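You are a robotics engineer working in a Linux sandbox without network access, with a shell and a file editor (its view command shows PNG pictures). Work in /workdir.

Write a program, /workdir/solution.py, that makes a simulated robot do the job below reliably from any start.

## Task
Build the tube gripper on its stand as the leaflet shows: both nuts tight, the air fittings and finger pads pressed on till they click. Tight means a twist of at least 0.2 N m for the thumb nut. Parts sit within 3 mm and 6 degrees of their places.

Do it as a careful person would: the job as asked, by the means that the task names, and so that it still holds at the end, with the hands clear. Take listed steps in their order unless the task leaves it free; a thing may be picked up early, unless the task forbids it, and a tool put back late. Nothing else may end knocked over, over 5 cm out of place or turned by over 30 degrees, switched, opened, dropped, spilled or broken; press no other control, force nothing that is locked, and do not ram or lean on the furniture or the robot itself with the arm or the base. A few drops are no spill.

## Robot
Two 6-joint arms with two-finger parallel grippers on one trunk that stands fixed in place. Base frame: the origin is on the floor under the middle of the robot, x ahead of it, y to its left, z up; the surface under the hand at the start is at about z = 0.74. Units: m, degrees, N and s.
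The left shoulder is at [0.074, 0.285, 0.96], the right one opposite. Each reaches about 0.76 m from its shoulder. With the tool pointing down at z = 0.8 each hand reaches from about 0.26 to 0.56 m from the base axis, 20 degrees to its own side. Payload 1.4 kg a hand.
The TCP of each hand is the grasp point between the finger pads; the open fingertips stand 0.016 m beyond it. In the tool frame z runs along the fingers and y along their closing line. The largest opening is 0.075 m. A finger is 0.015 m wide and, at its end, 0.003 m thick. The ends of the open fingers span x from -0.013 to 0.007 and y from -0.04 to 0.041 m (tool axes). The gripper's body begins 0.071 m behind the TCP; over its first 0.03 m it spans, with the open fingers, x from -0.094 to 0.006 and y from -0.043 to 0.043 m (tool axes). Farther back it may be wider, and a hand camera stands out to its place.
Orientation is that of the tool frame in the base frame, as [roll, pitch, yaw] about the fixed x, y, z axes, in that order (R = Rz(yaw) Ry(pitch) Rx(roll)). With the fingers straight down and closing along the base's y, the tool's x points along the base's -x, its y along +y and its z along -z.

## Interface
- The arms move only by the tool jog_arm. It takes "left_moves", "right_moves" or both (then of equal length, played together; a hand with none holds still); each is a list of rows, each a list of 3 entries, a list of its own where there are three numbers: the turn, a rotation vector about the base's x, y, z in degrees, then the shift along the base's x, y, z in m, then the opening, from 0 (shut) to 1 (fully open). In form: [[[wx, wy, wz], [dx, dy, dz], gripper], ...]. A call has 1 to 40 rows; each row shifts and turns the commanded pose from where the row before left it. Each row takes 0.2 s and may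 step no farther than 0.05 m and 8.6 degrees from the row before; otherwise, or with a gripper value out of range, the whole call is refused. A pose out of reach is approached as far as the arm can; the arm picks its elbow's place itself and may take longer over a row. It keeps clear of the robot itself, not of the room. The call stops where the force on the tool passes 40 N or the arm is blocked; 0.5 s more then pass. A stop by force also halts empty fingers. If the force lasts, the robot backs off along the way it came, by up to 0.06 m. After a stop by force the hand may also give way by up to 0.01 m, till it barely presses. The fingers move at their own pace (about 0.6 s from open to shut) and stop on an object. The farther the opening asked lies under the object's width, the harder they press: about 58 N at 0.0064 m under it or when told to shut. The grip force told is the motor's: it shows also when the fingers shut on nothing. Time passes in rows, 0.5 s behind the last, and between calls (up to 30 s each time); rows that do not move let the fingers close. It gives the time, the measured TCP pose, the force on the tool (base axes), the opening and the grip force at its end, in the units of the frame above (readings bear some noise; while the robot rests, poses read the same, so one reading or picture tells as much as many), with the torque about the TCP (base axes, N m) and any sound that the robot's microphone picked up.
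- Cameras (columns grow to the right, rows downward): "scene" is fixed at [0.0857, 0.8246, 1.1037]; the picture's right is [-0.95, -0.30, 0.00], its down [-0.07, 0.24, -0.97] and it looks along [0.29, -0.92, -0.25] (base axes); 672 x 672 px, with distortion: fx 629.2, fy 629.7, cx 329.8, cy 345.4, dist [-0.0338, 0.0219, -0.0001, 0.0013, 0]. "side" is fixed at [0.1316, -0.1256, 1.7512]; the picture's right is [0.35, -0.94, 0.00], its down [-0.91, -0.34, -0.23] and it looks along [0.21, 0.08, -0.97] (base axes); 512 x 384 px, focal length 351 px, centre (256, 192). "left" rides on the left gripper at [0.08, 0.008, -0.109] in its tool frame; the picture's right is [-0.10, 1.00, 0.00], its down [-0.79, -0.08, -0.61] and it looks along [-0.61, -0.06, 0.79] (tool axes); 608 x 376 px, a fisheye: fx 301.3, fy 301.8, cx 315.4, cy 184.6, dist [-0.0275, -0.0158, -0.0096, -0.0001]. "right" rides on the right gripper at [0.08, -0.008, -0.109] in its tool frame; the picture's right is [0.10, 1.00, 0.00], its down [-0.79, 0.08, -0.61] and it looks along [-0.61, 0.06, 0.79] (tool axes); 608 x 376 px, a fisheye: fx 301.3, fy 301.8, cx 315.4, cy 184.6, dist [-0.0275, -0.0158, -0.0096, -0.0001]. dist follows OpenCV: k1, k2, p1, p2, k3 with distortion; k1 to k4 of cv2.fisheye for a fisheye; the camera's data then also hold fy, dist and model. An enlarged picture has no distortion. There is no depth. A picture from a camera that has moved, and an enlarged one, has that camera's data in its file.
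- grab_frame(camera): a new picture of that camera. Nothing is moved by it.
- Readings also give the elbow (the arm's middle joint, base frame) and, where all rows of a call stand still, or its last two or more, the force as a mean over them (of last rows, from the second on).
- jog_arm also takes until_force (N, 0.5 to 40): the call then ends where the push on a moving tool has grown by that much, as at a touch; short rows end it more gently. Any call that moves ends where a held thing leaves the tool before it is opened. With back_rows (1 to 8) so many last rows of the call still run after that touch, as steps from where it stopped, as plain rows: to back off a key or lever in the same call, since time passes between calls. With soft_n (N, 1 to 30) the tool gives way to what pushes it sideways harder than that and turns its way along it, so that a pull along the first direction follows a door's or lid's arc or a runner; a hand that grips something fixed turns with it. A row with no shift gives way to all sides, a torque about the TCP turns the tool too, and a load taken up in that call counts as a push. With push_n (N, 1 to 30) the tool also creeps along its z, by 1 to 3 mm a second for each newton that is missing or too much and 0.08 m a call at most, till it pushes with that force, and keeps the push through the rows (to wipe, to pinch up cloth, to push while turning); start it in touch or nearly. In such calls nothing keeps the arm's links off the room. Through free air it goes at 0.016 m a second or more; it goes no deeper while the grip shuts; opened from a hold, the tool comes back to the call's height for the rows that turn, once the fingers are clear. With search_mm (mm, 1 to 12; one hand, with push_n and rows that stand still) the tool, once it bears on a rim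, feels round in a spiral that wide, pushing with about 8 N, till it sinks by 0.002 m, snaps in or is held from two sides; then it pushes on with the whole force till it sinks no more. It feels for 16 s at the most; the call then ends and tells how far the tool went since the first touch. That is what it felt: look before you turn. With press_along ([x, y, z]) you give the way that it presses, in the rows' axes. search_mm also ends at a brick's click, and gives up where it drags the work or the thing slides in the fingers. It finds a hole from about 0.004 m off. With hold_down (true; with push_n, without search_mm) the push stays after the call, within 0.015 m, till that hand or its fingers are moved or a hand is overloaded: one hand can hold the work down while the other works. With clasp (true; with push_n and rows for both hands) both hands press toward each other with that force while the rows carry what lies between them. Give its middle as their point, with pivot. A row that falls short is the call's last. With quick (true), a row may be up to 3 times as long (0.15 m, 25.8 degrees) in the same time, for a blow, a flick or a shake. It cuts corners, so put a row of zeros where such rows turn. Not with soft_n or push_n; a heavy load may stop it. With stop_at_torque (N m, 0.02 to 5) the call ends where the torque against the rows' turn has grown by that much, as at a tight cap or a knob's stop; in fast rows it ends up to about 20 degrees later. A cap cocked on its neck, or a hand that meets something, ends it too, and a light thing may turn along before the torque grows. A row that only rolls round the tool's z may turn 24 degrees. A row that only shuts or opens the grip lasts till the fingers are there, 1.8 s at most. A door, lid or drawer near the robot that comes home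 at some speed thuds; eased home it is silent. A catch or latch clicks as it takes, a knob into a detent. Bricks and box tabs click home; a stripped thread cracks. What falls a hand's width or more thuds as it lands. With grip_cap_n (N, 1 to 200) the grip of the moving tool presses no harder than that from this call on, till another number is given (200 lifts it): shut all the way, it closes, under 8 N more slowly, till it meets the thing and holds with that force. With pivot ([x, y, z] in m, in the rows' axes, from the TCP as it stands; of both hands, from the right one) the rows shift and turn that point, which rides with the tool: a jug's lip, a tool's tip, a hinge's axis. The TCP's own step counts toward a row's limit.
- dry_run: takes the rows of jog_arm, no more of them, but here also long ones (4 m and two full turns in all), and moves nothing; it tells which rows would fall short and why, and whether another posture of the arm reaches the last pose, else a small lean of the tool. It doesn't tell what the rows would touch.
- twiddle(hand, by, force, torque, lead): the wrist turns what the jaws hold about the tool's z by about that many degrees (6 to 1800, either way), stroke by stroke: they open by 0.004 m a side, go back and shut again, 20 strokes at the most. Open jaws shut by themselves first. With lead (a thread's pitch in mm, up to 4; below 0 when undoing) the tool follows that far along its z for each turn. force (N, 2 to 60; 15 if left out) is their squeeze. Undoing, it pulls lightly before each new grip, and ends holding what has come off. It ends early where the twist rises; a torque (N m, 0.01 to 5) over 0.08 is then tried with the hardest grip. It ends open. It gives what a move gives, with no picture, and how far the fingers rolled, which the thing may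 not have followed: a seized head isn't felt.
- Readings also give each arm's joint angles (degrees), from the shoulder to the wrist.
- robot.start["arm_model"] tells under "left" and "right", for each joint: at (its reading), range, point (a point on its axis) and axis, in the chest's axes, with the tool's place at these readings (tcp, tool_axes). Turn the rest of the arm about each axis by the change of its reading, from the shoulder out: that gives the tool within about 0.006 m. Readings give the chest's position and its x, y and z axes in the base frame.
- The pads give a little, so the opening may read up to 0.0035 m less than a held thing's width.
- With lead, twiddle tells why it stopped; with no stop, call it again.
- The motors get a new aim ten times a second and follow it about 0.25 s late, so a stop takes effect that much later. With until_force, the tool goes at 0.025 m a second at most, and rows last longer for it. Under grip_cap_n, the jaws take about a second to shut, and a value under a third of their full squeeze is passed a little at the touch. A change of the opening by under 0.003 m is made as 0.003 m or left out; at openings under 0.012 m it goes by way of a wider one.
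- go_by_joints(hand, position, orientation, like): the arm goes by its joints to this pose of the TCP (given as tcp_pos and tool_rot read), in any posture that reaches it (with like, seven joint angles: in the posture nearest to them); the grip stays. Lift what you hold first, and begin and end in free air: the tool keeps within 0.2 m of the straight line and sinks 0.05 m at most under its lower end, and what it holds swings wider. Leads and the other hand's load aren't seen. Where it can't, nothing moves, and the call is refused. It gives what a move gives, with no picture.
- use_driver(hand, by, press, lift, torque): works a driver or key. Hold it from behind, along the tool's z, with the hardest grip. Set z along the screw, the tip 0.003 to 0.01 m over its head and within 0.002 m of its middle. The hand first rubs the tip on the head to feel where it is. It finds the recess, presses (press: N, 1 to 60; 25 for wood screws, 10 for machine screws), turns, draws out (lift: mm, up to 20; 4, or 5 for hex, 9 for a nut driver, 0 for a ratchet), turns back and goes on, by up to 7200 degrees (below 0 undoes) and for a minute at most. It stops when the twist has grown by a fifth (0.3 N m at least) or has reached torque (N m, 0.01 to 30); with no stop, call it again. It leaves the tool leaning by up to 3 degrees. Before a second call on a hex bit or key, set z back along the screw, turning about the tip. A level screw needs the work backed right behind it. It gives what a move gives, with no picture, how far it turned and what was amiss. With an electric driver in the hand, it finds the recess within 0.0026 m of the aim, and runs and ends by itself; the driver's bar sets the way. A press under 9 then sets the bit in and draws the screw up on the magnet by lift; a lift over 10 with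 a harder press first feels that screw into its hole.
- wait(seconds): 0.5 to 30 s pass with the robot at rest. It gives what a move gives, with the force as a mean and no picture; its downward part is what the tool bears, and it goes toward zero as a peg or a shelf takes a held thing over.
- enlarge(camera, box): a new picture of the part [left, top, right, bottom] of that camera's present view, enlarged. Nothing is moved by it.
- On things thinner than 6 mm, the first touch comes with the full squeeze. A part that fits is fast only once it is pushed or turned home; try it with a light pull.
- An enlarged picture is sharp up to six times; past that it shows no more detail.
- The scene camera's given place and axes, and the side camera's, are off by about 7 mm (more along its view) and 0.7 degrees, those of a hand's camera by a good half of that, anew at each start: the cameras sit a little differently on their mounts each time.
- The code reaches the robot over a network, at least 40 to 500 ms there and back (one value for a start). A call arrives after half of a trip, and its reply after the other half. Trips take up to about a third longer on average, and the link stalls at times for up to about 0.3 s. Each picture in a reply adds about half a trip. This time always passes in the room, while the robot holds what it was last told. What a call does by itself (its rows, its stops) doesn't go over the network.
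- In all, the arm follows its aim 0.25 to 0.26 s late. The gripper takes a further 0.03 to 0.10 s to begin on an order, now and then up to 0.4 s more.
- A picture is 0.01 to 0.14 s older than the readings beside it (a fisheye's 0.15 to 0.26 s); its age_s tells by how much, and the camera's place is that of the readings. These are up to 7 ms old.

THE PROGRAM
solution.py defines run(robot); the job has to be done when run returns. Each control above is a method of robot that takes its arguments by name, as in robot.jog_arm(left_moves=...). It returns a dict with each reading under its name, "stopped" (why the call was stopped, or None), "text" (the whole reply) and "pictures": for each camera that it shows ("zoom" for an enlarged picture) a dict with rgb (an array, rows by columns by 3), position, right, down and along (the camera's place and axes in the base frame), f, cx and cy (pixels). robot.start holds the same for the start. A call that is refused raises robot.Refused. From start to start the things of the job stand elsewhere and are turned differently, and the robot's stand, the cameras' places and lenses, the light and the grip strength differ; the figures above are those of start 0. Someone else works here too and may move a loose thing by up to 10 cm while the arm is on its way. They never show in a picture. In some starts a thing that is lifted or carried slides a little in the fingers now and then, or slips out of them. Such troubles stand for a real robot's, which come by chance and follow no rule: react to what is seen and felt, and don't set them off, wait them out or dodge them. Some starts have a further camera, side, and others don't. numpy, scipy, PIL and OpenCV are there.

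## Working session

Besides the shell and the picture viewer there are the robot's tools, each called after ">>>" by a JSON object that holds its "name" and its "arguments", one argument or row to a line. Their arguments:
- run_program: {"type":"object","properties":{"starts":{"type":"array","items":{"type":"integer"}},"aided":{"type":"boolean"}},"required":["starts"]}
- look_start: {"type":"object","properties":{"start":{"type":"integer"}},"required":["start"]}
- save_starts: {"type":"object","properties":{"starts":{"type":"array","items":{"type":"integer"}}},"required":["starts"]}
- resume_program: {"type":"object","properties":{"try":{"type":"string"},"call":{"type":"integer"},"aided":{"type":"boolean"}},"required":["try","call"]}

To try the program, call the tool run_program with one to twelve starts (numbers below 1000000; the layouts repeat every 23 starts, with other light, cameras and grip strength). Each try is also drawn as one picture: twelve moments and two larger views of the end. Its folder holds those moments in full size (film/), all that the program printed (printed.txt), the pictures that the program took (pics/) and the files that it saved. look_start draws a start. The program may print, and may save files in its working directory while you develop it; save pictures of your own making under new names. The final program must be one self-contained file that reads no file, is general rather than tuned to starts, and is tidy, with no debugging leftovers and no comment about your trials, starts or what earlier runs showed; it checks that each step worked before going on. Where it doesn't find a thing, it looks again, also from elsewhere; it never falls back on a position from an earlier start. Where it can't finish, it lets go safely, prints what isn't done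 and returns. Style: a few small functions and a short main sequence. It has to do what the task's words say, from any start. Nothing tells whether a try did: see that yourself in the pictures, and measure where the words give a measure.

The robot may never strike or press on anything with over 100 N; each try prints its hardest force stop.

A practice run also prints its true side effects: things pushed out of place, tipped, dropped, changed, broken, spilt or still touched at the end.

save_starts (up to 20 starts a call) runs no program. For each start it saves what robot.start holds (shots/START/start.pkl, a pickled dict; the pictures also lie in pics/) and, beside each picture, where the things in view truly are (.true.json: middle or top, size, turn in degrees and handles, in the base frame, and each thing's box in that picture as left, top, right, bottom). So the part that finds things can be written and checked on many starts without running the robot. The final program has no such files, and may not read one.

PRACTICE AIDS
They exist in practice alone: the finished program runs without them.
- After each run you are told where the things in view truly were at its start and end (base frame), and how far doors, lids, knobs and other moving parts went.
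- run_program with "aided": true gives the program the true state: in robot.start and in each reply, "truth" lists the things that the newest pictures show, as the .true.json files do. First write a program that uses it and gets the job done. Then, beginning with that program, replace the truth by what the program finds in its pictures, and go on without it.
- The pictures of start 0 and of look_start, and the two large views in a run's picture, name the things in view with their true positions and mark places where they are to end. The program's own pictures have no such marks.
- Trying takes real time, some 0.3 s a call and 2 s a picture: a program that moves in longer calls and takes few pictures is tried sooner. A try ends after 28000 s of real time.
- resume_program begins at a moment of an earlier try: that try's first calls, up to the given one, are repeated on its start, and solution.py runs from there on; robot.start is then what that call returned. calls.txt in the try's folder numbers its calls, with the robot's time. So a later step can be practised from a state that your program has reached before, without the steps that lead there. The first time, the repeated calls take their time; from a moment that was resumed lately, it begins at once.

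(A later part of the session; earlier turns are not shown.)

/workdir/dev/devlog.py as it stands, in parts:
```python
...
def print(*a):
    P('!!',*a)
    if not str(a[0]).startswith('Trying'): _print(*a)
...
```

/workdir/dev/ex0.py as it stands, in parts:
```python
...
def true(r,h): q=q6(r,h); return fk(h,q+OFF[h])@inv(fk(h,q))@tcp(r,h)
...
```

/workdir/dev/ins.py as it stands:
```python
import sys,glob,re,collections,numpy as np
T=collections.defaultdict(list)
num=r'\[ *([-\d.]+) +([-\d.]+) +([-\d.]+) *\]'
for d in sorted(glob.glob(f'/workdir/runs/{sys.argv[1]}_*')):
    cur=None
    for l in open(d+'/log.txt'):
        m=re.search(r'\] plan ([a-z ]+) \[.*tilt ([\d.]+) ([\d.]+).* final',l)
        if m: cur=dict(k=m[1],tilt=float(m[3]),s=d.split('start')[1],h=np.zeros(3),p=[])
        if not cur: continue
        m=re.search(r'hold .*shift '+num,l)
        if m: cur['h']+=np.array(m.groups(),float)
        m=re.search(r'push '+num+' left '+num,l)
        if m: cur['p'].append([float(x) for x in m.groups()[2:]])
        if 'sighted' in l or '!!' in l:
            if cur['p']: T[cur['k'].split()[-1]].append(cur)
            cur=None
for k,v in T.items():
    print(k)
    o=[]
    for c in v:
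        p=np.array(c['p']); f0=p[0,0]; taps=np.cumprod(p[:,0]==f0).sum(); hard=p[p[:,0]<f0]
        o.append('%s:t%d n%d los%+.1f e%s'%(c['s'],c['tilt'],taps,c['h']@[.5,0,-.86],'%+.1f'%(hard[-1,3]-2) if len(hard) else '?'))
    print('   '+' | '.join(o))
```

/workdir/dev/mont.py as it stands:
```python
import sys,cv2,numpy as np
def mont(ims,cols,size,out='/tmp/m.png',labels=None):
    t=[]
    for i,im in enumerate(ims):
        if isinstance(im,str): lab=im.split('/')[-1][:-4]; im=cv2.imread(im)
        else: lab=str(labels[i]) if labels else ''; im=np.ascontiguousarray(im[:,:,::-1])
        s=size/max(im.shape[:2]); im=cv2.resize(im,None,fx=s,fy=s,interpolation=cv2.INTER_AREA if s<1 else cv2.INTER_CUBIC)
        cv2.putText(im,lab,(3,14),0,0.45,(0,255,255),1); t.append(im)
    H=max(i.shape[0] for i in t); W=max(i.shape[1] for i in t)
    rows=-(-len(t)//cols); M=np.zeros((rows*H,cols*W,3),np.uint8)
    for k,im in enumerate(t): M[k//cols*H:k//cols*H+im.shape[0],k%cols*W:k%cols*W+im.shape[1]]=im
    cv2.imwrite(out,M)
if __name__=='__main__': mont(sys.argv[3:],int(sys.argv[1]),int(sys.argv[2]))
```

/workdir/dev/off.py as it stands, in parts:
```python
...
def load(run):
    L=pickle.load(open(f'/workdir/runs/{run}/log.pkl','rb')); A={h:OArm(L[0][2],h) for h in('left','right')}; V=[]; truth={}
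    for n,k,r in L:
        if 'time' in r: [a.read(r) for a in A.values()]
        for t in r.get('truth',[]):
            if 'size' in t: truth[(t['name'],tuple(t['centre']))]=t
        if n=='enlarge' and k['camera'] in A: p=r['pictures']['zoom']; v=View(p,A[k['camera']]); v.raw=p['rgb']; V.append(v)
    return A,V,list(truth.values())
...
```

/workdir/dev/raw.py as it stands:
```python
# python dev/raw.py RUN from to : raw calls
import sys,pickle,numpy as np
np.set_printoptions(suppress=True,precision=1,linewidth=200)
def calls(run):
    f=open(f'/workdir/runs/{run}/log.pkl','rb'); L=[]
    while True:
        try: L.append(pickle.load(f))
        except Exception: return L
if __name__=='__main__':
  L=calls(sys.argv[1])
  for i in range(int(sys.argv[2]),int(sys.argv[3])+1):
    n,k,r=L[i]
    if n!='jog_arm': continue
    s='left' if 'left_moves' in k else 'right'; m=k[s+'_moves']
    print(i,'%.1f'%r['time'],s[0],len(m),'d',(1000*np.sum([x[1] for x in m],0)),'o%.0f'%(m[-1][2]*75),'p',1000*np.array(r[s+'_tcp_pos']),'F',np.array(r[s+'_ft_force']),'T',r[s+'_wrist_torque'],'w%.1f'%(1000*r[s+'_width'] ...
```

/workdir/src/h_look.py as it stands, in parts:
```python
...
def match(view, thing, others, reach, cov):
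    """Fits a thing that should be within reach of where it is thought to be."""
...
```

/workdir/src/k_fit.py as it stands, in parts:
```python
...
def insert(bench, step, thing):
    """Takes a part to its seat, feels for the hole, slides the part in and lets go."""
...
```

View /tmp/m.png

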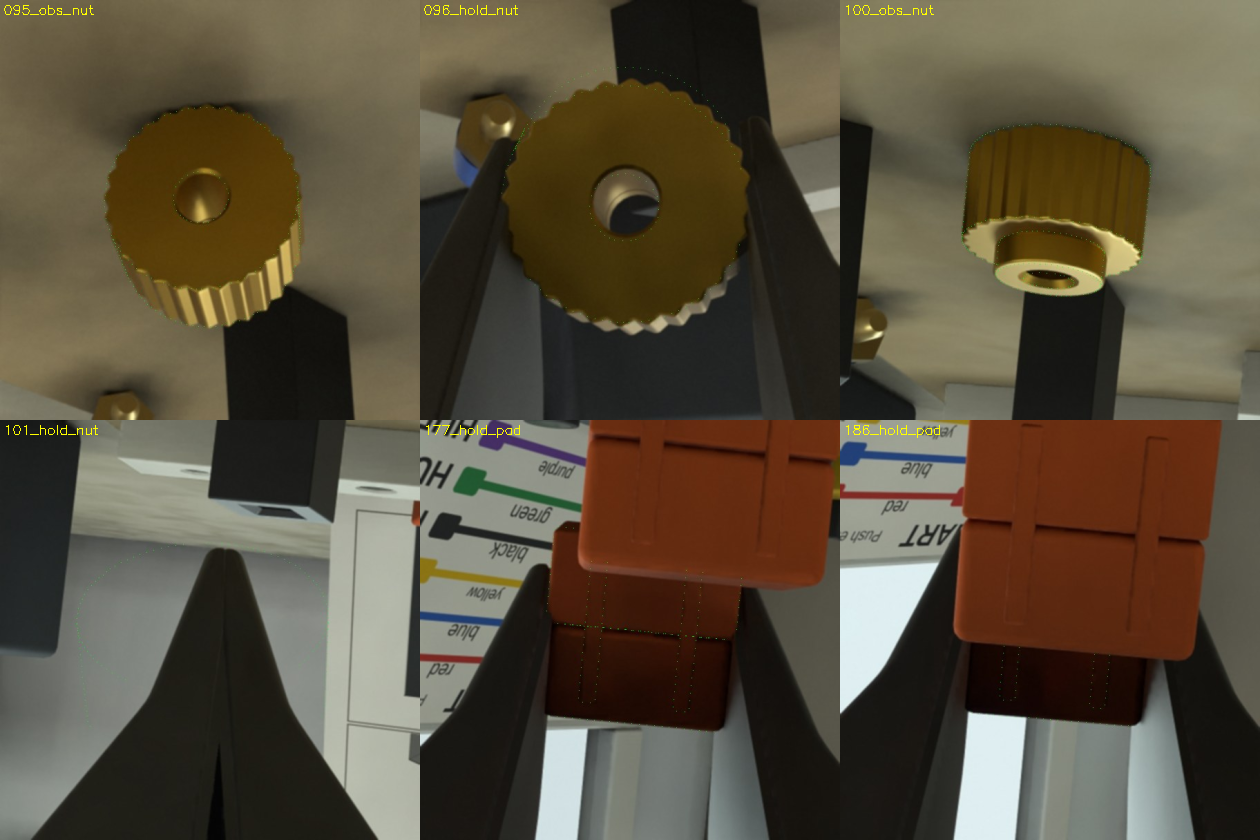

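```bash
cd /workdir && python dev/ins.py 036; python - <<'E'
import json,glob
for s in (0,1,2,5):
    f=sorted(glob.glob(f'shots/{s}/pics/*scene*.true.json'))
    if not f: f=sorted(glob.glob(f'shots/{s}/**/*.true.json',recursive=True))
    d=json.load(open(f[0]))
    d=d if isinstance(d,list) else d.get('things',d)
    for t in d:
        if any(k in t['name'] for k in('dowel','fitting','sensor')): print(s,{k:v for k,v in t.items() if k not in('box',)})
E
grep -h "   >" runs/036_*/log.txt | sed 's/.*> //' | sed 's/[0-9]\+/N/g' | sort | uniq -c | sort -rn | cut -c1-220
```

```text
dowel
   0:t15 n1 los+0.9 e-0.5 | 10:t0 n1 los-0.9 e+0.0 | 10:t0 n1 los-0.9 e+0.2 | 12:t30 n1 los+1.1 e+1.1 | 12:t0 n1 los+0.0 e+1.0 | 13:t30 n1 los+0.6 e+1.2 | 13:t0 n1 los-0.1 e-0.1 | 14:t0 n1 los-0.5 e+0.3 | 14:t30 n1 los+0.6 e+0.3 | 16:t0 n1 los+0.1 e+0.4 | 16:t30 n1 los+0.3 e+1.1 | 18:t15 n1 los+0.1 e+0.5 | 18:t0 n1 los-0.5 e+1.1 | 2:t0 n1 los+0.3 e+1.4 | 3:t30 n1 los+2.2 e+4.7 | 3:t0 n1 los-0.3 e+1.1 | 7:t0 n1 los-1.0 e-0.7 | 7:t0 n16 los-1.4 e-2.9 | 8:t30 n1 los-1.1 e+0.4 | 9:t0 n1 los-0.9 e+0.8 | 9:t15 n1 los-1.1 e+0.1
spacer
   10:t0 n1 los+0.8 e+0.9 | 12:t0 n1 los+0.7 e+0.7 | 13:t15 n1 los+1.8 e-0.7 | 14:t15 n1 los+1.1 e-0.3 | 16:t0 n1 los+1.1 e+2.1 | 18:t0 n1 los-0.1 e+0.7 | 3:t0 n1 los+1.1 e+0.3 | 7:t0 n1 los+0.4 e-0.4 | 9:t1 n1 los+0.4 e+0.4
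body
   10:t0 n1 los+0.6 e-0.6 | 10:t15 n1 los+0.3 e+1.9 | 12:t15 n1 los+0.9 e+1.9 | 13:t15 n1 los+0.2 e+1.9 | 14:t30 n1 los+1.2 e+0.5 | 16:t30 n1 los+1.0 e+1.4 | 18:t15 n1 los-0.7 e+0.9 | 3:t15 n1 los-1.9 e+2.6 | 7:t0 n1 los-0.0 e-0.3 | 9:t15 n1 los-1.4 e+0.3
nut
   10:t15 n1 los+0.0 e-2.5 | 10:t0 n1 los+0.6 e-0.9 | 12:t0 n1 los-1.1 e-0.5 | 12:t30 n1 los-0.2 e-1.5 | 13:t45 n1 los-0.7 e-2.0 | 13:t30 n1 los-0.4 e+0.3 | 14:t1 n1 los-0.8 e-2.3 | 14:t46 n1 los-0.4 e-1.5 | 16:t30 n1 los+0.6 e-0.4 | 16:t16 n1 los+0.4 e-0.5 | 18:t0 n1 los-1.7 e-1.2 | 18:t45 n1 los+0.3 e+0.3 | 3:t45 n1 los+0.4 e-0.7 | 3:t45 n1 los+0.4 e-1.8 | 7:t0 n1 los-1.3 e-2.7 | 7:t0 n1 los-2.1 e-1.7 | 9:t15 n1 los-0.7 e-1.5 | 9:t30 n1 los+0.2 e+0.8
sensor
   10:t15 n3 los+0.9 e+2.2 | 10:t15 n1 los+0.8 e+2.2 | 12:t15 n17 los+5.0 e? | 12:t15 n1 los-2.0 e+1.2 | 12:t15 n1 los-1.3 e+1.7 | 13:t15 n1 los+0.8 e+4.8 | 13:t15 n1 los+0.6 e+2.4 | 14:t15 n1 los+1.2 e+3.1 | 16:t15 n1 los-0.5 e+7.7 | 16:t15 n1 los+0.4 e+1.8 | 18:t45 n1 los-0.4 e+2.1 | 18:t30 n1 los-2.3 e+0.2 | 3:t30 n1 los-1.9 e+0.9 | 3:t30 n1 los-0.9 e+0.8 | 7:t30 n1 los-0.5 e+0.2 | 7:t30 n1 los-2.0 e-0.2
fitting
   10:t45 n1 los-0.4 e+0.4 | 10:t75 n1 los+2.0 e+2.5 | 12:t45 n17 los+7.2 e? | 12:t45 n17 los+6.6 e? | 12:t45 n1 los+4.6 e+2.6 | 12:t45 n17 los+5.2 e? | 12:t45 n17 los+3.3 e? | 12:t45 n17 los+4.6 e? | 12:t60 n7 los+2.8 e+2.9 | 13:t60 n17 los+5.5 e? | 16:t45 n1 los-0.9 e+1.1 | 16:t45 n2 los-2.8 e+2.1 | 18:t60 n6 los+1.3 e+2.5 | 18:t45 n17 los+7.0 e? | 18:t45 n17 los+4.1 e? | 18:t45 n17 los+4.8 e? | 3:t60 n1 los-1.5 e+1.4 | 3:t45 n1 los-1.1 e+0.0 | 7:t45 n1 los+1.2 e+0.3 | 7:t60 n1 los+4.2 e+1.8
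finger
   16:t15 n1 los-0.9 e-1.1 | 16:t45 n1 los+1.0 e+0.9 | 3:t30 n1 los+1.1 e+0.6 | 3:t30 n1 los-0.5 e+0.2 | 7:t15 n1 los-1.2 e-0.1 | 7:t0 n1 los-0.9 e+0.0
pad
   16:t45 n1 los-0.9 e+1.6 | 16:t60 n7 los+4.1 e-0.4 | 3:t60 n1 los+0.8 e-1.1 | 3:t60 n1 los+2.7 e+0.6 | 3:t60 n1 los-0.5 e-1.1 | 3:t60 n1 los+0.0 e+0.3 | 3:t60 n8 los-4.0 e+1.1 | 3:t60 n1 los-7.0 e-8.0 | 3:t60 n1 los+0.4 e+1.0 | 7:t45 n2 los+0.6 e-2.2 | 7:t44 n1 los+0.8 e+1.1
0 {'name': 'dowel pin', 'centre': [0.244, -0.126, 0.766], 'size': [0.008, 0.008, 0.032], 'yaw': -75.0, 'tilt': 0, 'foot_top_z': [0.75, 0.782]}
0 {'name': 'jaw sensor', 'centre': [0.427, -0.135, 0.772], 'size': [0.01, 0.008, 0.044], 'yaw': -89.0, 'tilt': 0, 'foot_top_z': [0.75, 0.794]}
0 {'name': 'dowel pin', 'centre': [0.472, -0.125, 0.766], 'size': [0.008, 0.008, 0.032], 'yaw': -111.0, 'tilt': 0, 'foot_top_z': [0.75, 0.782]}
0 {'name': 'jaw sensor', 'centre': [0.428, -0.18, 0.772], 'size': [0.01, 0.008, 0.044], 'yaw': -89.0, 'tilt': 0, 'foot_top_z': [0.75, 0.794]}
0 {'name': 'red air fitting', 'centre': [0.518, 0.017, 0.757], 'size': [0.015, 0.015, 0.038], 'yaw': -127.0, 'tilt': 91, 'foot_top_z': [0.749, 0.765]}
0 {'name': 'blue air fitting', 'centre': [0.508, -0.107, 0.757], 'size': [0.015, 0.015, 0.038], 'yaw': -63.0, 'tilt': 91, 'foot_top_z': [0.749, 0.765]}
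1 {'name': 'dowel pin', 'centre': [0.385, -0.043, 0.766], 'size': [0.008, 0.008, 0.032], 'yaw': -36.0, 'tilt': 0, 'foot_top_z': [0.75, 0.782]}
1 {'name': 'jaw sensor', 'centre': [0.53, 0.065, 0.772], 'size': [0.01, 0.008, 0.044], 'yaw': -90.0, 'tilt': 0, 'foot_top_z': [0.75, 0.794]}
1 {'name': 'dowel pin', 'centre': [0.329, 0.016, 0.756], 'size': [0.008, 0.008, 0.032], 'yaw': -82.0, 'tilt': 0, 'foot_top_z': [0.74, 0.772]}
1 {'name': 'jaw sensor', 'centre': [0.53, 0.02, 0.772], 'size': [0.01, 0.008, 0.044], 'yaw': -90.0, 'tilt': 0, 'foot_top_z': [0.75, 0.794]}
1 {'name': 'red air fitting', 'centre': [0.477, -0.117, 0.747], 'size': [0.015, 0.015, 0.038], 'yaw': -103.0, 'tilt': 91, 'foot_top_z': [0.736, 0.758]}
1 {'name': 'blue air fitting', 'centre': [0.569, 0.046, 0.757], 'size': [0.015, 0.015, 0.038], 'yaw': -36.0, 'tilt': 91, 'foot_top_z': [0.748, 0.767]}
2 {'name': 'dowel pin', 'centre': [0.378, 0.153, 0.766], 'size': [0.008, 0.008, 0.032], 'yaw': -167.0, 'tilt': 0, 'foot_top_z': [0.75, 0.782]}
2 {'name': 'jaw sensor', 'centre': [0.425, 0.084, 0.772], 'size': [0.01, 0.008, 0.044], 'yaw': -89.0, 'tilt': 0, 'foot_top_z': [0.75, 0.794]}
2 {'name': 'dowel pin', 'centre': [0.329, -0.026, 0.766], 'size': [0.008, 0.008, 0.032], 'yaw': -12.0, 'tilt': 0, 'foot_top_z': [0.75, 0.782]}
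2 {'name': 'jaw sensor', 'centre': [0.426, 0.039, 0.772], 'size': [0.01, 0.008, 0.044], 'yaw': -89.0, 'tilt': 0, 'foot_top_z': [0.75, 0.794]}
2 {'name': 'red air fitting', 'centre': [0.285, -0.009, 0.757], 'size': [0.015, 0.015, 0.038], 'yaw': -159.0, 'tilt': 91, 'foot_top_z': [0.748, 0.767]}
2 {'name': 'blue air fitting', 'centre': [0.556, 0.256, 0.751], 'size': [0.015, 0.015, 0.038], 'yaw': 28.0, 'tilt': 101, 'foot_top_z': [0.738, 0.764]}
5 {'name': 'dowel pin', 'centre': [0.698, 0.259, 0.756], 'size': [0.008, 0.008, 0.032], 'yaw': -19.0, 'tilt': 0, 'foot_top_z': [0.74, 0.772]}
5 {'name': 'jaw sensor', 'centre': [0.562, 0.071, 0.772], 'size': [0.01, 0.008, 0.044], 'yaw': -91.0, 'tilt': 0, 'foot_top_z': [0.75, 0.794]}
5 {'name': 'dowel pin', 'centre': [0.379, -0.027, 0.766], 'size': [0.008, 0.008, 0.032], 'yaw': 102.0, 'tilt': 0, 'foot_top_z': [0.75, 0.782]}
5 {'name': 'jaw sensor', 'centre': [0.561, 0.026, 0.772], 'size': [0.01, 0.008, 0.044], 'yaw': -91.0, 'tilt': 0, 'foot_top_z': [0.75, 0.794]}
5 {'name': 'red air fitting', 'centre': [0.502, 0.078, 0.757], 'size': [0.015, 0.015, 0.038], 'yaw': -24.0, 'tilt': 91, 'foot_top_z': [0.749, 0.765]}
5 {'name': 'blue air fitting', 'centre': [0.542, -0.106, 0.747], 'size': [0.015, 0.015, 0.038], 'yaw': -22.0, 'tilt': 91, 'foot_top_z': [0.739, 0.755]}
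    113 stopped in row N (left hand): the held thing left the tool; the commanded pose is now the measured one
     17 heard: snap
      7 the right forearm leant on something, up to N N
      5 stopped in row N (right hand): the arm was blocked; the commanded pose is now the measured one
      4 heard: pop
      2 stopped in row N (right hand): the arm was blocked (hand on something outside); the commanded pose is now the measured one
      2 stopped in row N (left hand): the force on the tool passed its limit at N N (the readings are from after the stop); the commanded pose is now the measured one
      1 stopped in row N (right hand): the held thing left the tool; the commanded pose is now the measured one
      1 heard: thud
```

```bash
cd /workdir && cat > dev/nuts.py <<'E'
import sys,glob,numpy as np
sys.path.insert(0,'/workdir/dev')
from raw import calls
for d in sorted(glob.glob(f'/workdir/runs/{sys.argv[1]}_*')):
    run=d.split('/')[-1]; L=calls(run); out=[]; last=-9
    for i,(n,k,r) in enumerate(L):
        if n!='jog_arm': continue
        s='left' if 'left_moves' in k else 'right'; m=k[s+'_moves']
        if 10<m[-1][2]*75<21.5 and len(m)>1 and abs(sum(x[0][2] for x in m[-2:]))>5 and abs(m[-1][2]*75-round(m[-1][2]*75))<1e-6 and any(abs(x[2]*75-35)<1e-6 for x in m):
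            if i>last+4: out.append('\n  %s@%d n%d:'%(s[0],i,len(m)))
            last=i; out.append('%d%s'%(100*r[s+'_wrist_torque'][2],'L' if 'left the tool' in r['text'] else 'R' if 'out of reach' in r['text'] else 'S' if r['stopped'] else ''))
    print(run,' '.join(out))
E
python dev/nuts.py 036
```

```text
036_start0 
036_start10 
  l@928 n9: 9 7 9 3 2 8 11 10 8 5 7 9 8 9 11 5 11 10 5 10 5 11 12 10 12 9 11 9 5 31 38 53 
  l@1005 n10: 11 6 8 7 9 6 9 7 10 7 5 9 10 6 12 7 9 12 8 2 10 10 10 7 7 8 19 22 45 21 -7L -3L 26 1L 33 -3L 30 -1L 46
036_start12 
  l@348 n10: 9 11 5 15 12 15 12 8 13 7 3 12 9 12 12 13 10 12 5 8 11 8 14 10 51 43 50 
  l@423 n10: 6 6 8 11 12 10 9 8 11 11 6 7 11 5 7 5 11 9 10 8 10 11 11 9 12 11 33 72 68
036_start13 
  l@506 n10: 10 7 19 18 14 17 16 1 9 14 10 8 7 11 11 10 12 14 11 10 12 12 9 11 11 9 44 -2L 19 -2L 0L -3L 0L 11L -3L 1L 0L -3L 3L 0L -3L 1L -3L 
  l@565 n10: -4L 2L 2L 0L -1L 2L -2L 4L 1L 1L 0L 8L -4L 0L 1L 3L 3L -2L 4L 3L 4L 0L 0L -5L 14L 0L -1L 0L 5L -4L -1L -1L 7L 33 38 56 
  l@650 n9: 10 8 7 9 10 6 10 8 5 9 7 7 10 8 9 11 9 4 7 10 8 6 10 10 10 6 8 6 7 11 6 8 8 8 9 39 50 41 25 36 33
036_start14 
  l@354 n9: 9 14 10 10 10 8 12 11 5 8 7 10 13 13 13 11 10 12 13 8 12 11 15 18 8 13 9 10 11 10 11 10 10 13 45 52 30 28 41 
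  l@459 n8: 10 6 -2 12 11 9 10 4 10 13 8 5 10 11 8 10 11 9 7 11 10 11 9 8 9 10 14 9 6 9 8 11 9 13 11 7 10 8 14 8 16 8 10 43 47 53
036_start16 
  l@365 n9: 12 12 5 13 12 11 7 14 10 10 8 10 10 13 15 10 8 16 9 12 10 4 10 7 13 15 10 11 15 37 33 44 
  l@444 n10: 9 8 6 5 5 10 6 8 12 9 10 12 6 8 6 7 3 13 11 8 9 9 5 9 8 6 9 51 47 42 0L 44
036_start18 
  l@553 n10: 7 6 11 10 8 9 9 7 8 4 8 8 6 13 7 4 7 9 8 7 5 7 9 8 12 14 8 32 2L 55 71 
  l@626 n10: 4 8 7 8 15 11 14 8 12 3 9 6 12 6 10 9 12 11 13 10 11 10 12 12 7 20 19 22 -5L 1L 2L -1L 1L -4L 1L 1L -4L -1L 2L 1L 1L 0L 
  l@680 n10: 24 2L 2L 1L 1L 2L -3L 0L 1L 1L 2L -4 3L 34 -3L -2L -4L 4L 48 -1L 0L -1L -1L 0L -1L 2L -7L 0L 73
036_start2 
036_start3 
  l@405 n10: 9 9 10 11 7 11 15 9 7 9 8 15 9 12 10 14 10 9 11 10 11 10 10 11 6 33 38 45 
  l@568 n10: 6 12 14 10 9 11 12 11 10 15 9 11 11 10 10 5 11 12 10 6 5 9 11 12 7 12 42 7L -6L -4L 3L 17 19 20 25 -3L -1L 0L 2L 4L 1L -3L 4L 
  l@625 n10: -4L 22 32 3L 8L 68
036_start7 
  l@443 n10: 9 8 10 18 13 16 15 16 14 16 14 13 16 17 14 15 10 10 14 13 13 10 13 12 37 -4L -2L 49 51 
  r@559 n8: 8 8 8 9 9 14 17 19 7 9 16 13 14 10 7 13 11 13 8 15 15 15 17 12 22 12 11 16 19 11 7 11 16 14 6 8 8 15 9 52 32 72
036_start8 
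036_start9 
  l@440 n10: 7 10 10 5 7 11 8 11 13 8 8 5 5 9 9 6 10 9 6 11 8 7 0 11 7 9 21 48 48 
  l@512 n9: 6 16 12 11 16 9 14 15 0R 14 14 11 17 5 14 15 11 11 14 12 12 19 15 12 10 12 14 3 14 13 8 14 16 8 15 21 27 27 41 1R 35 33 -1R 39 33 0R 39 -1R 44 32 55
```

```bash
cd /workdir && grep -H "leant\|blocked\|passed its" runs/036_*/log.txt | grep "  >" | cut -c1-170; python - <<'E'
import sys,glob; sys.path.insert(0,'dev')
from raw import calls
import collections,re
C=collections.Counter()
for d in sorted(glob.glob('runs/036_*')):
    L=calls(d[5:]); o=[]
    for i,(n,k,r) in enumerate(L):
        for l in r.get('text','').split('\n'):
            if n not in('enlarge','grab_frame','start') and l.startswith(('left','right')) and not re.match(r'(left|right)_|(left|right) joints allow',l): C[re.sub(r'[\d.]+','N',l)]+=1; o.append(i)
    print(d,o)
for k,v in C.items(): print(v,k)
E
ls runs/036_start3/film runs/036_start3 | head -40
```

```text
runs/036_start10/log.txt:[1202 2355s c526]    > stopped in row 2 (left hand): the force on the tool passed its limit at 40 N (the readings are from after the stop); the c
runs/036_start18/log.txt:[843 1876s c245]    > stopped in row 5 (right hand): the arm was blocked; the commanded pose is now the measured one
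runs/036_start18/log.txt:[1156 2362s c277]    > stopped in row 2 (left hand): the force on the tool passed its limit at 40 N (the readings are from after the stop); the c
runs/036_start3/log.txt:[999 1744s c270]    > stopped in row 3 (right hand): the arm was blocked; the commanded pose is now the measured one
runs/036_start3/log.txt:[1050 1818s c280]    > stopped in row 3 (right hand): the arm was blocked; the commanded pose is now the measured one
runs/036_start3/log.txt:[1102 1892s c289]    > stopped in row 3 (right hand): the arm was blocked; the commanded pose is now the measured one
runs/036_start3/log.txt:[1194 2012s c298]    > stopped in row 3 (right hand): the arm was blocked (hand on something outside); the commanded pose is now the measured one
runs/036_start3/log.txt:[1245 2092s c311]    > stopped in row 7 (right hand): the arm was blocked (hand on something outside); the commanded pose is now the measured one
runs/036_start3/log.txt:[1320 2202s c329]    > stopped in row 3 (right hand): the arm was blocked; the commanded pose is now the measured one
runs/036_start7/log.txt:[505 960s c168]    > the right forearm leant on something, up to 4 N
runs/036_start7/log.txt:[506 962s c168]    > the right forearm leant on something, up to 4 N
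runs/036_start7/log.txt:[507 962s c168]    > the right forearm leant on something, up to 5 N
runs/036_start7/log.txt:[508 964s c168]    > the right forearm leant on something, up to 5 N
runs/036_start7/log.txt:[509 965s c168]    > the right forearm leant on something, up to 5 N
runs/036_start7/log.txt:[687 1337s c196]    > the right forearm leant on something, up to 5 N
runs/036_start7/log.txt:[688 1338s c196]    > the right forearm leant on something, up to 5 N
runs/036_start0 []
runs/036_start10 []
runs/036_start12 []
runs/036_start13 []
runs/036_start14 []
runs/036_start16 []
runs/036_start18 []
runs/036_start2 []
runs/036_start3 []
runs/036_start7 [907]
runs/036_start8 []
runs/036_start9 [520, 551, 554, 557, 559]
1 right hand out of reach, approached as far as the arm can: row N (row N: the arm would meet the robot's body; short by N m and N degrees)
5 left hand out of reach, approached as far as the arm can: row N (row N: the arm can't take that pose from this posture; short by N m and N degrees)
runs/036_start3:
calls.txt
ck
film
film.png
log.pkl
log.txt
pics
printed.txt
s
solution.py
v

runs/036_start3/film:
00_0s.png
01_47s.png
02_137s.png
03_224s.png
04_351s.png
05_542s.png
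06_747s.png
07_982s.png
08_1217s.png
09_1501s.png
10_1847s.png
11_2219s.png
```

```bash
cd /workdir && awk -F'[][ ]' '{n=$2+0} (n>=495 && n<=515)||(n>=678&&n<=692)' runs/036_start7/log.txt | cut -c1-270; python dev/lags.py 036_start7 503 510;  python dev/lags.py 036_start7 685 689; echo; awk -F'[][ ]' '{n=$2+0} (n>=1140 && n<=1215)' runs/036_start10/log.txt | cut -c1-270;  python dev/lags.py 036_start10 1186 1202; echo; awk -F'[][ ]' '{n=$2+0} (n>=1140 && n<=1160)' runs/036_start18/log.txt | cut -c1-270;python dev/lags.py 036_start18 1148 1156
```

```text
[495 946s c165]    hold nut v 95 sup 0.77 col 0.98 turn [-0.1 -0.  -0. ] shift [-0.1 -0.   0.1]
[497 948s c165]     push [-0.  -0.  -1.5] left [-1.3 -2.7  0.4] F [-0.3, -0.1, 2.6] w 24.4
[500 952s c168] plan nut [ 403. -208.  763.] right skew [ 0. -0.  0.] w 25.5 open 41.5 41.5 tilt 44.0 45.0 q [-11.  50. 108.  31. -42.  72.] [ 33.  37. 114.  23. -45. -88.] ('stage', array([305., -28., 750.]), np.float64(0.0))
[500 952s c168] - pick
[503 958s c168]    obs nut v 96 sup 0.85 col 0.91 turn [ 0.  -0.   0.4] shift [-1.4  0.2  1.5]
[505 960s c168]    > the right forearm leant on something, up to 4 N
[506 962s c168]    > the right forearm leant on something, up to 4 N
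[507 962s c168]    > the right forearm leant on something, up to 5 N
[508 964s c168]    > the right forearm leant on something, up to 5 N
[509 965s c168]    > the right forearm leant on something, up to 5 N
[511 966s c168]    hold nut v 97 sup 0.83 col 0.86 turn [-0.2 -0.1  0. ] shift [ 1.2 -0.3  0.1]
[511 966s c168] - put_down
[514 974s c168]    hold nut v 98 sup 0.87 col 0.87 turn [-0.1  0.1  0. ] shift [ 0.2 -0.  -0.2]
[682 1326s c196]    hold red fitting v 120 sup 0.82 col 0.83 turn [-0.4  1.  -0.1] shift [ 0.3 -0.  -0.9]
[682 1326s c196] - put_down
[685 1334s c196]    hold red fitting v 121 sup 0.79 col 0.81 turn [-0.1 -0.2  0. ] shift [ 0.1 -0.1 -0.3]
[687 1337s c196]    > the right forearm leant on something, up to 5 N
[687 1337s c196]     push [-0.  -0.  -1.5] left [ 3.6 -2.5  4.5] F [-3.8, 1.7, 4.0] w 13.4
[688 1338s c196]    > the right forearm leant on something, up to 5 N
[690 1340s c199] plan red fitting [ 408. -208.  761.] left skew [-0.  0. -0.] w 13.3 open 29.3 29.3 tilt 46.0 45.0 q [-50.  63.  64.   9.  28.  29.] [-10.  33. 109.  39.  46. -85.] final
[690 1340s c199] - pick
504 r 1 o42 dq [-0.0  1.8  0.8 -3.1 -0.1 -0.0] lag [-0.1  0.2  0.4 -0.6 -0.8  0.1] e [-0.4  0.8 -0.2] F [ 2.8 -0.5 -0.9] w41.4
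505 r 2 o42 dq [ 0.0  5.2 -0.5 -4.8 -0.0  0.0] lag [-0.1  0.7  0.0 -0.0 -0.8  0.1] e [-1.6  0.9 -1.6] F [-3.0  1.7  2.9] w41.4
506 r 1 o42 dq [-0.1  0.4  0.0  0.0 -0.5  0.1] lag [-0.2  0.9  0.2  0.1 -0.4  0.2] e [-4.2  0.3 -4.4] F [ 0.3 -1.1  0.3] w41.4
507 r 1 o42 dq [-0.1  0.3  0.1  0.1  0.0  0.1] lag [-0.0  1.1  0.4  0.0 -0.3  0.3] e [-6.2  1.7 -6.0] F [-4.9  3.0  4.6] w41.4
508 r 1 o0 dq [ 0.0  0.0  0.0  0.0  0.0  0.0] lag [-0.2  1.1  0.5  0.2 -0.4  0.3] e [-6.7  0.9 -5.7] F [-2.5  2.1  3.2] w24.1
509 r 3 o0 dq [-0.0 -7.7  0.4  7.3  0.0 -0.0] lag [-0.0 -1.1  0.8 -0.1 -0.3  0.4] e [-0.7  0.6  5.0] F [ 4.2 -0.2 -3.5] w24.1
686 r 1 o0 dq [-0.0  3.1 -0.3 -2.8 -0.2  0.0] lag [-0.2 -0.2  0.8 -1.2 -0.8  0.6] e [-0.2  0.4  0.3] F [-0.8  0.6  2.2] w13.4
687 r 3 o0 dq [ 0.0  1.8 -0.1 -1.6  1.3  0.0] lag [-0.0  1.2  0.8 -1.3  0.2  0.6] e [-4.9  0.6 -9.4] F [-3.8  1.7  4.0] w13.4
688 r 1 o0 dq [-0.0 -1.0  0.0  0.9 -1.3 -0.0] lag [-0.0  0.3  0.6 -0.0 -0.8  0.4] e [-3.9  2.0 -0.9] F [ 2.1  0.6  2.2] w13.4
689 r 3 o31 dq [ 0.0 -0.3 -0.6  0.0  0.7 -0.4] lag [-0.1  0.0  0.4 -0.5 -0.1  0.4] e [-0.5 -0.0 -0.9] F [-1.1  0.5  1.2] w31.5

[1142 2257s c507]    hold red fitting v 279 sup 0.56 col 0.67 turn [-0.  0.  0.] shift [ 0.1  0.1 -0.1]
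[1146 2262s c507]     push [-0.  -0.  -1.5] left [-0.8 -0.5  2.8] F [1.7, 0.6, 2.8] w 12.5
[1149 2265s c509] plan red fitting [377.  78. 760.] left skew [ 0.  0. -0.] w 13.3 open 29.3 29.3 tilt 45.0 45.0 q [-26.  27. 140. -24.  22.  24.] [  9.  44.  91.  60.  42. -74.] final
[1149 2265s c509] - pick
[1153 2278s c510]    obs red fitting v 280 sup 0.64 col 0.79 turn [-1.3  0.4 -0.7] shift [-1.7  1.2  0.8]
[1164 2289s c510]    hold red fitting v 281 sup 0.40 col 0.62 turn [-0.1  0.1 -0.1] shift [-0.2 -0.1  0.4]
[1167 2297s c511]    fit stand v 282 sup 0.60 col 0.70 turn [-0.5 -0.1  0.4] shift [-1.8  1.2  1.4]
[1171 2302s c511]    hold red fitting v 283 sup 0.60 col 0.72 turn [-0.2  0.3  0. ] shift [-0.1 -0.1 -0.1]
[1173 2303s c513]    fit stand v 284 sup 0.61 col 0.77 turn [-0.  -0.1  0.1] shift [0.  0.3 0.4]
[1175 2308s c513]     push [-0. -0. -7.] left [ 0.7 -0.1  2.8] F [0.9, 0.1, 7.9] w 12.5
[1176 2309s c513]     push [ -0.  -0. -10.] left [ 0.3 -0.4  2.4] F [-2.7, -2.1, 10.2] w 12.5
[1177 2310s c513]     push [-0. -0. -7.] left [ 0.1 -0.1 -0.3] F [-1.9, -1.1, 5.8] w 12.5
[1180 2314s c513]    > heard: snap
[1181 2316s c513]     push_home moved [-0.1 -1.6 -5.5]
[1187 2326s c515]    fit stand v 285 sup 0.61 col 0.85 turn [ 0.4  0.4 -0.4] shift [ 1.4 -1.1 -1.7]
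[1187 2326s c515] sighted red fitting [ 0.2  0.4 -0.1 -0.1 -0.7  1.1]
[1187 2326s c515] DONE red fitting failures 0 102s
[1187 2326s c515] CHECK step 9 blue fitting 1187
[1187 2326s c515] - insert
[1187 2326s c520] plan blue fitting [451.  -2. 760.] left skew [ 0.  0. -0.] w 13.3 open 19.3 29.3 tilt 21.0 75.0 q [-39.  47.  88.  27.   5.  56.] [-45.  46. 116.  11. -76. 100.] final
[1187 2326s c520] - pick
[1190 2337s c521]    obs blue fitting v 286 sup 0.61 col 0.85 turn [-0.4  0.3 -1.8] shift [0.3 1.2 0.1]
[1194 2342s c521] - recover
[1194 2342s c521] !! Trying again: the fingers do not get down beside the blue fitting
[1196 2344s c521] - insert
[1196 2344s c526] plan blue fitting [451.  -1. 760.] left skew [-0.  0. -0.] w 13.3 open 19.3 29.3 tilt 22.0 75.0 q [-39.  46.  91.  24.   4.  55.] [-45.  46. 116.  11. -76. 100.] final
[1196 2344s c526] - pick
[1199 2351s c526]    obs blue fitting v 287 sup 0.61 col 0.83 turn [ 0.1 -0.  -1.1] shift [ 0.2 -0.1 -0. ]
[1202 2355s c526]    > stopped in row 2 (left hand): the force on the tool passed its limit at 40 N (the readings are from after the stop); the commanded pose is now the measured one
[1202 2355s c526] - recover
[1202 2355s c526] !! Trying again: the left arm stopped: stopped in row 2 (left hand): the force on the tool passed its limit at 40 N (the readings are from after the stop); the commanded pose is now the measured one
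[1204 2358s c526] - insert
[1204 2358s c531] plan blue fitting [451.  -1. 760.] left skew [-0.  0.  0.] w 13.3 open 19.3 29.3 tilt 23.0 75.0 q [-39.  46.  93.  22.   3.  55.] [-45.  46. 116.  11. -76. 100.] final
[1204 2358s c531] - pick
[1206 2364s c531]    anchor before [-0.1 -0.5 -0.1  0.3  0.   0. ] after [-0. -0.  0. -0. -0. -0.]
[1209 2367s c531]    obs blue fitting v 288 sup 0.61 col 0.82 turn [-0.   0.1 -0.6] shift [-0.1  0.3  0. ]
1188 l 12 o19 dq [-24.9  28.8 -15.6  -9.8   6.5  57.5] lag [-0.2  0.3 -0.0 -0.1  0.2  0.2] e [-1.5 -1.7 -2.4] F [-7.4  4.7  0.8] w19.0
1191 l 1 o19 dq [-0.2  0.2  4.0 -5.9 -1.0 -0.4] lag [-0.1  0.1  0.1 -0.1 -0.4 -0.2] e [-0.3  0.1 -0.7] F [ 0.8 -0.8  1.1] w19.0
1192 l 2 o19 dq [-0.0  3.5  1.5 -5.0 -0.0 -0.0] lag [-0.1  1.1  0.3 -1.2 -0.3 -0.1] e [-0.5  0.6 -9.1] F [-2.4  1.1  5.1] w18.8
1193 l 1 o19 dq [-0.0  0.7  0.2 -0.7 -0.2 -0.1] lag [ 0.1  1.8  0.3 -1.7 -0.0  0.1] e [ -0.7   1.3 -14.5] F [ 0.2  1.5  6.1] w18.8
1194 l 1 o19 dq [ 0.1  0.7  0.1 -0.6  0.1  0.1] lag [ 0.1  2.4  0.4 -2.1  0.3  0.2] e [ -1.8   1.2 -19.2] F [-4.4  2.3 10.4] w18.8
1195 l 3 o19 dq [-0.1 -2.4 -0.4  2.1 -0.3 -0.2] lag [-0.1  0.2  0.0 -0.2  0.0  0.0] e [-0.2 -0.4 -1.2] F [ 1.8 -2.3  0.6] w19.0
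1196 l 2 o19 dq [ 0.0 -2.9 -1.4  4.2  0.0  0.0] lag [ 0.1 -0.1 -0.5  0.3  0.0  0.0] e [ 2.2 -0.9  3.3] F [ 0.2 -0.4 -2.9] w19.0
1197 l 1 o19 dq [ 0.1 -1.2 -1.0  2.6  0.4  0.2] lag [-0.0 -0.3 -0.5  0.3 -0.1  0.1] e [ 2.4 -1.7  4.9] F [-0.9 -0.3 -1.5] w19.0
1200 l 1 o19 dq [-0.3  1.0  2.4 -4.4 -0.7  0.0] lag [-0.1  0.5  0.2 -0.4 -0.2  0.2] e [-0.6  0.6 -4.1] F [-0.2  0.0  1.6] w19.0
1201 l 1 o19 dq [-0.0  0.3  0.1 -0.2 -0.1  0.1] lag [ 0.1  0.4 -0.3  0.0 -0.1  0.2] e [ 1.0  0.3 -1.6] F [ 1.3 -0.7  0.6] w19.0
1202 l 2 o19 dq [-0.0  3.6  1.5 -5.0 -0.0 -0.0] lag [ 0.1  1.5  0.3 -1.4 -0.2  0.1] e [ -0.3   1.6 -11.9] F [ 1.1  0.2  1.6] w19.0

[1141 2328s c271]    fit stand v 179 sup 0.71 col 0.79 turn [ 0.2 -0.1  0. ] shift [3.7 0.4 0.1]
[1145 2340s c272]    fit stand v 180 sup 0.69 col 0.87 turn [-0.1 -0.2  0.1] shift [-0.5  0.7 -1. ]
[1148 2347s c273]    fit stand v 181 sup 0.62 col 0.99 turn [-0.1  0.2  0.1] shift [ 0.1 -0.6  0.5]
[1148 2347s c273] sighted blue fitting None
[1148 2347s c273] - insert
[1148 2347s c276] plan blue fitting [328.   3. 762.] left skew [-0. -0. -0.] w 13.3 open 29.3 24.3 tilt 45.0 45.0 q [-44.  27. 141. -35.  12.  16.] [ -9.  66.  48.  71.  47. -77.] final
[1148 2347s c276] - pick
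[1151 2356s c276]    obs blue fitting v 182 sup 0.65 col 0.76 turn [ 0.4 -0.3 -2. ] shift [ 3.7 -6.9 -1.7]
[1156 2362s c277]    > stopped in row 2 (left hand): the force on the tool passed its limit at 40 N (the readings are from after the stop); the commanded pose is now the measured one
[1156 2362s c277] - recover
[1156 2362s c277] !! Trying again: the left arm stopped: stopped in row 2 (left hand): the force on the tool passed its limit at 40 N (the readings are from after the stop); the commanded pose is now the measured one
[1158 2364s c277] - insert
[1158 2364s c279] plan blue fitting [332.  -4. 761.] left skew [-0. -0.  0.] w 13.3 open 29.3 24.3 tilt 45.0 45.0 q [-46.  27. 140. -34.  10.  17.] [ -9.  66.  47.  72.  47. -77.] final
[1158 2364s c279] - pick
[1160 2370s c280]    anchor before [ 0.1 -0.3 -0.3  0.4  0.  -0. ] after [-0. -0.  0. -0. -0. -0.]
1149 l 10 o29 dq [ -22.0  -37.1  103.4 -104.3  -13.3  -60.8] lag [-0.6 -0.3  0.7 -0.2 -0.7 -0.8] e [-4.4  0.8 -1.4] F [-2.7  2.1 -0.9] w29.0
1152 l 1 o29 dq [-1.4  4.7 -1.1 -3.6 -2.2  0.6] lag [-0.7 -0.0 -0.1 -0.5 -0.6 -0.3] e [-1.0 -3.9  1.5] F [-0.1  2.7  1.9] w29.0
1153 l 1 o29 dq [-0.4 -0.0 -0.0 -0.3 -0.4 -0.2] lag [-0.7 -0.2  0.3 -0.5 -0.6 -0.5] e [-2.6 -2.2  0.9] F [ 2.4 -1.9 -1.1] w29.0
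1154 l 1 o29 dq [-0.2 -0.1  0.2 -0.1 -0.2 -0.2] lag [-0.5 -0.4  0.6 -0.5 -0.6 -0.6] e [-2.8 -0.5  0.6] F [-0.6  0.6 -0.2] w29.0
1155 l 1 o29 dq [ 0.0 -0.1  0.2 -0.0 -0.0 -0.1] lag [-0.5 -0.5  0.7 -0.5 -0.6 -0.8] e [-3.1 -0.1  1.0] F [ 0.6 -1.3 -0.4] w29.0
1156 l 2 o29 dq [-0.1  7.0  0.5 -7.6 -0.0 -0.0] lag [-0.4  0.4  0.7 -1.1 -0.5 -0.7] e [-3.5  0.9 -3.5] F [ 0.2  0.4 -0.4] w29.0
```

```bash
cd /workdir && ls shots/7/ shots/7/pics; rm -f /tmp/m.png; python dev/mont.py 2 640 runs/036_start7/film/0[78]* runs/036_start10/s/286* runs/036_start18/s/182*; cat dev/cmp.py | head -20
```

```text
shots/7/:
pics
start.pkl

shots/7/pics:
000_left.json
000_left.png
000_left.true.json
000_right.json
000_right.png
000_right.true.json
000_scene.json
000_scene.png
000_scene.true.json
000_side.json
000_side.png
000_side.true.json
exec(open('/workdir/dev/p1.py').read().split("if __name__")[0])
sys.path.insert(0,'/workdir/dev'); from lay import things; import glob,re
NAME={'gripper stand':'stand','dowel pin':'dowel','spacer plate':'spacer','gripper body':'body','thumb nut':'nut','jaw sensor':'sensor','red air fitting':'red fitting','blue air fitting':'blue fitting','gripper finger':'finger','finger pad':'pad'}
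def truth(s): return [(NAME[t['name']],np.array(t['centre'])*1000,t['tilt'],t['yaw']) for t in things(s%23) if t['name'] in NAME]
def lastck(run): return max(glob.glob(f'/workdir/runs/{run}/ck/*.pkl'),key=lambda f:int(f.split('/')[-1][:-4]))
def compare(b,s):
    tr=truth(s); st=[t for t in tr if t[0]=='stand'][0]; S=b.one('stand').T
    M=at(*st[1][:2],781)@spin(Z,st[3])@at(0,10.2,0)@inv(S); out=[]
    for k,c,tilt,yaw in tr:
        d=[(norm(place(M,t.middle()[None])[0]-c),t) for t in b.all(k)]
        if not d: out.append(f'MISSING {k} {c}'); continue
        e,t=min(d,key=lambda x:x[0]); tl=angle(t.T[:3,2],Z)
        if k in('dowel','finger','spacer'): tl=min(tl,180-tl); tilt=min(tilt,180-tilt)
        if e>8 or abs(tl-tilt)>8: out.append(f'{k} {c} off {e:.0f} tilt {tl:.0f}/{tilt}')
    return out
if __name__=='__main__':
  for d in sorted(glob.glob(f'/workdir/runs/{sys.argv[1]}_*'),key=lambda d:int(d.split('start')[1])):
    run=d.split('/')[-1]; s=int(run.split('start')[1]); f=lastck(run); b=restore(Bench(FR()),pickle.load(open(f,'rb'))); txt=open(d+'/log.txt').read()
    print(s,txt.strip().split('\n')[-1][:40],'refuted',re.findall(r'inspect (\w+)[ a-z]* False',txt),compare(b,s) if b.all('stand') else '')
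```

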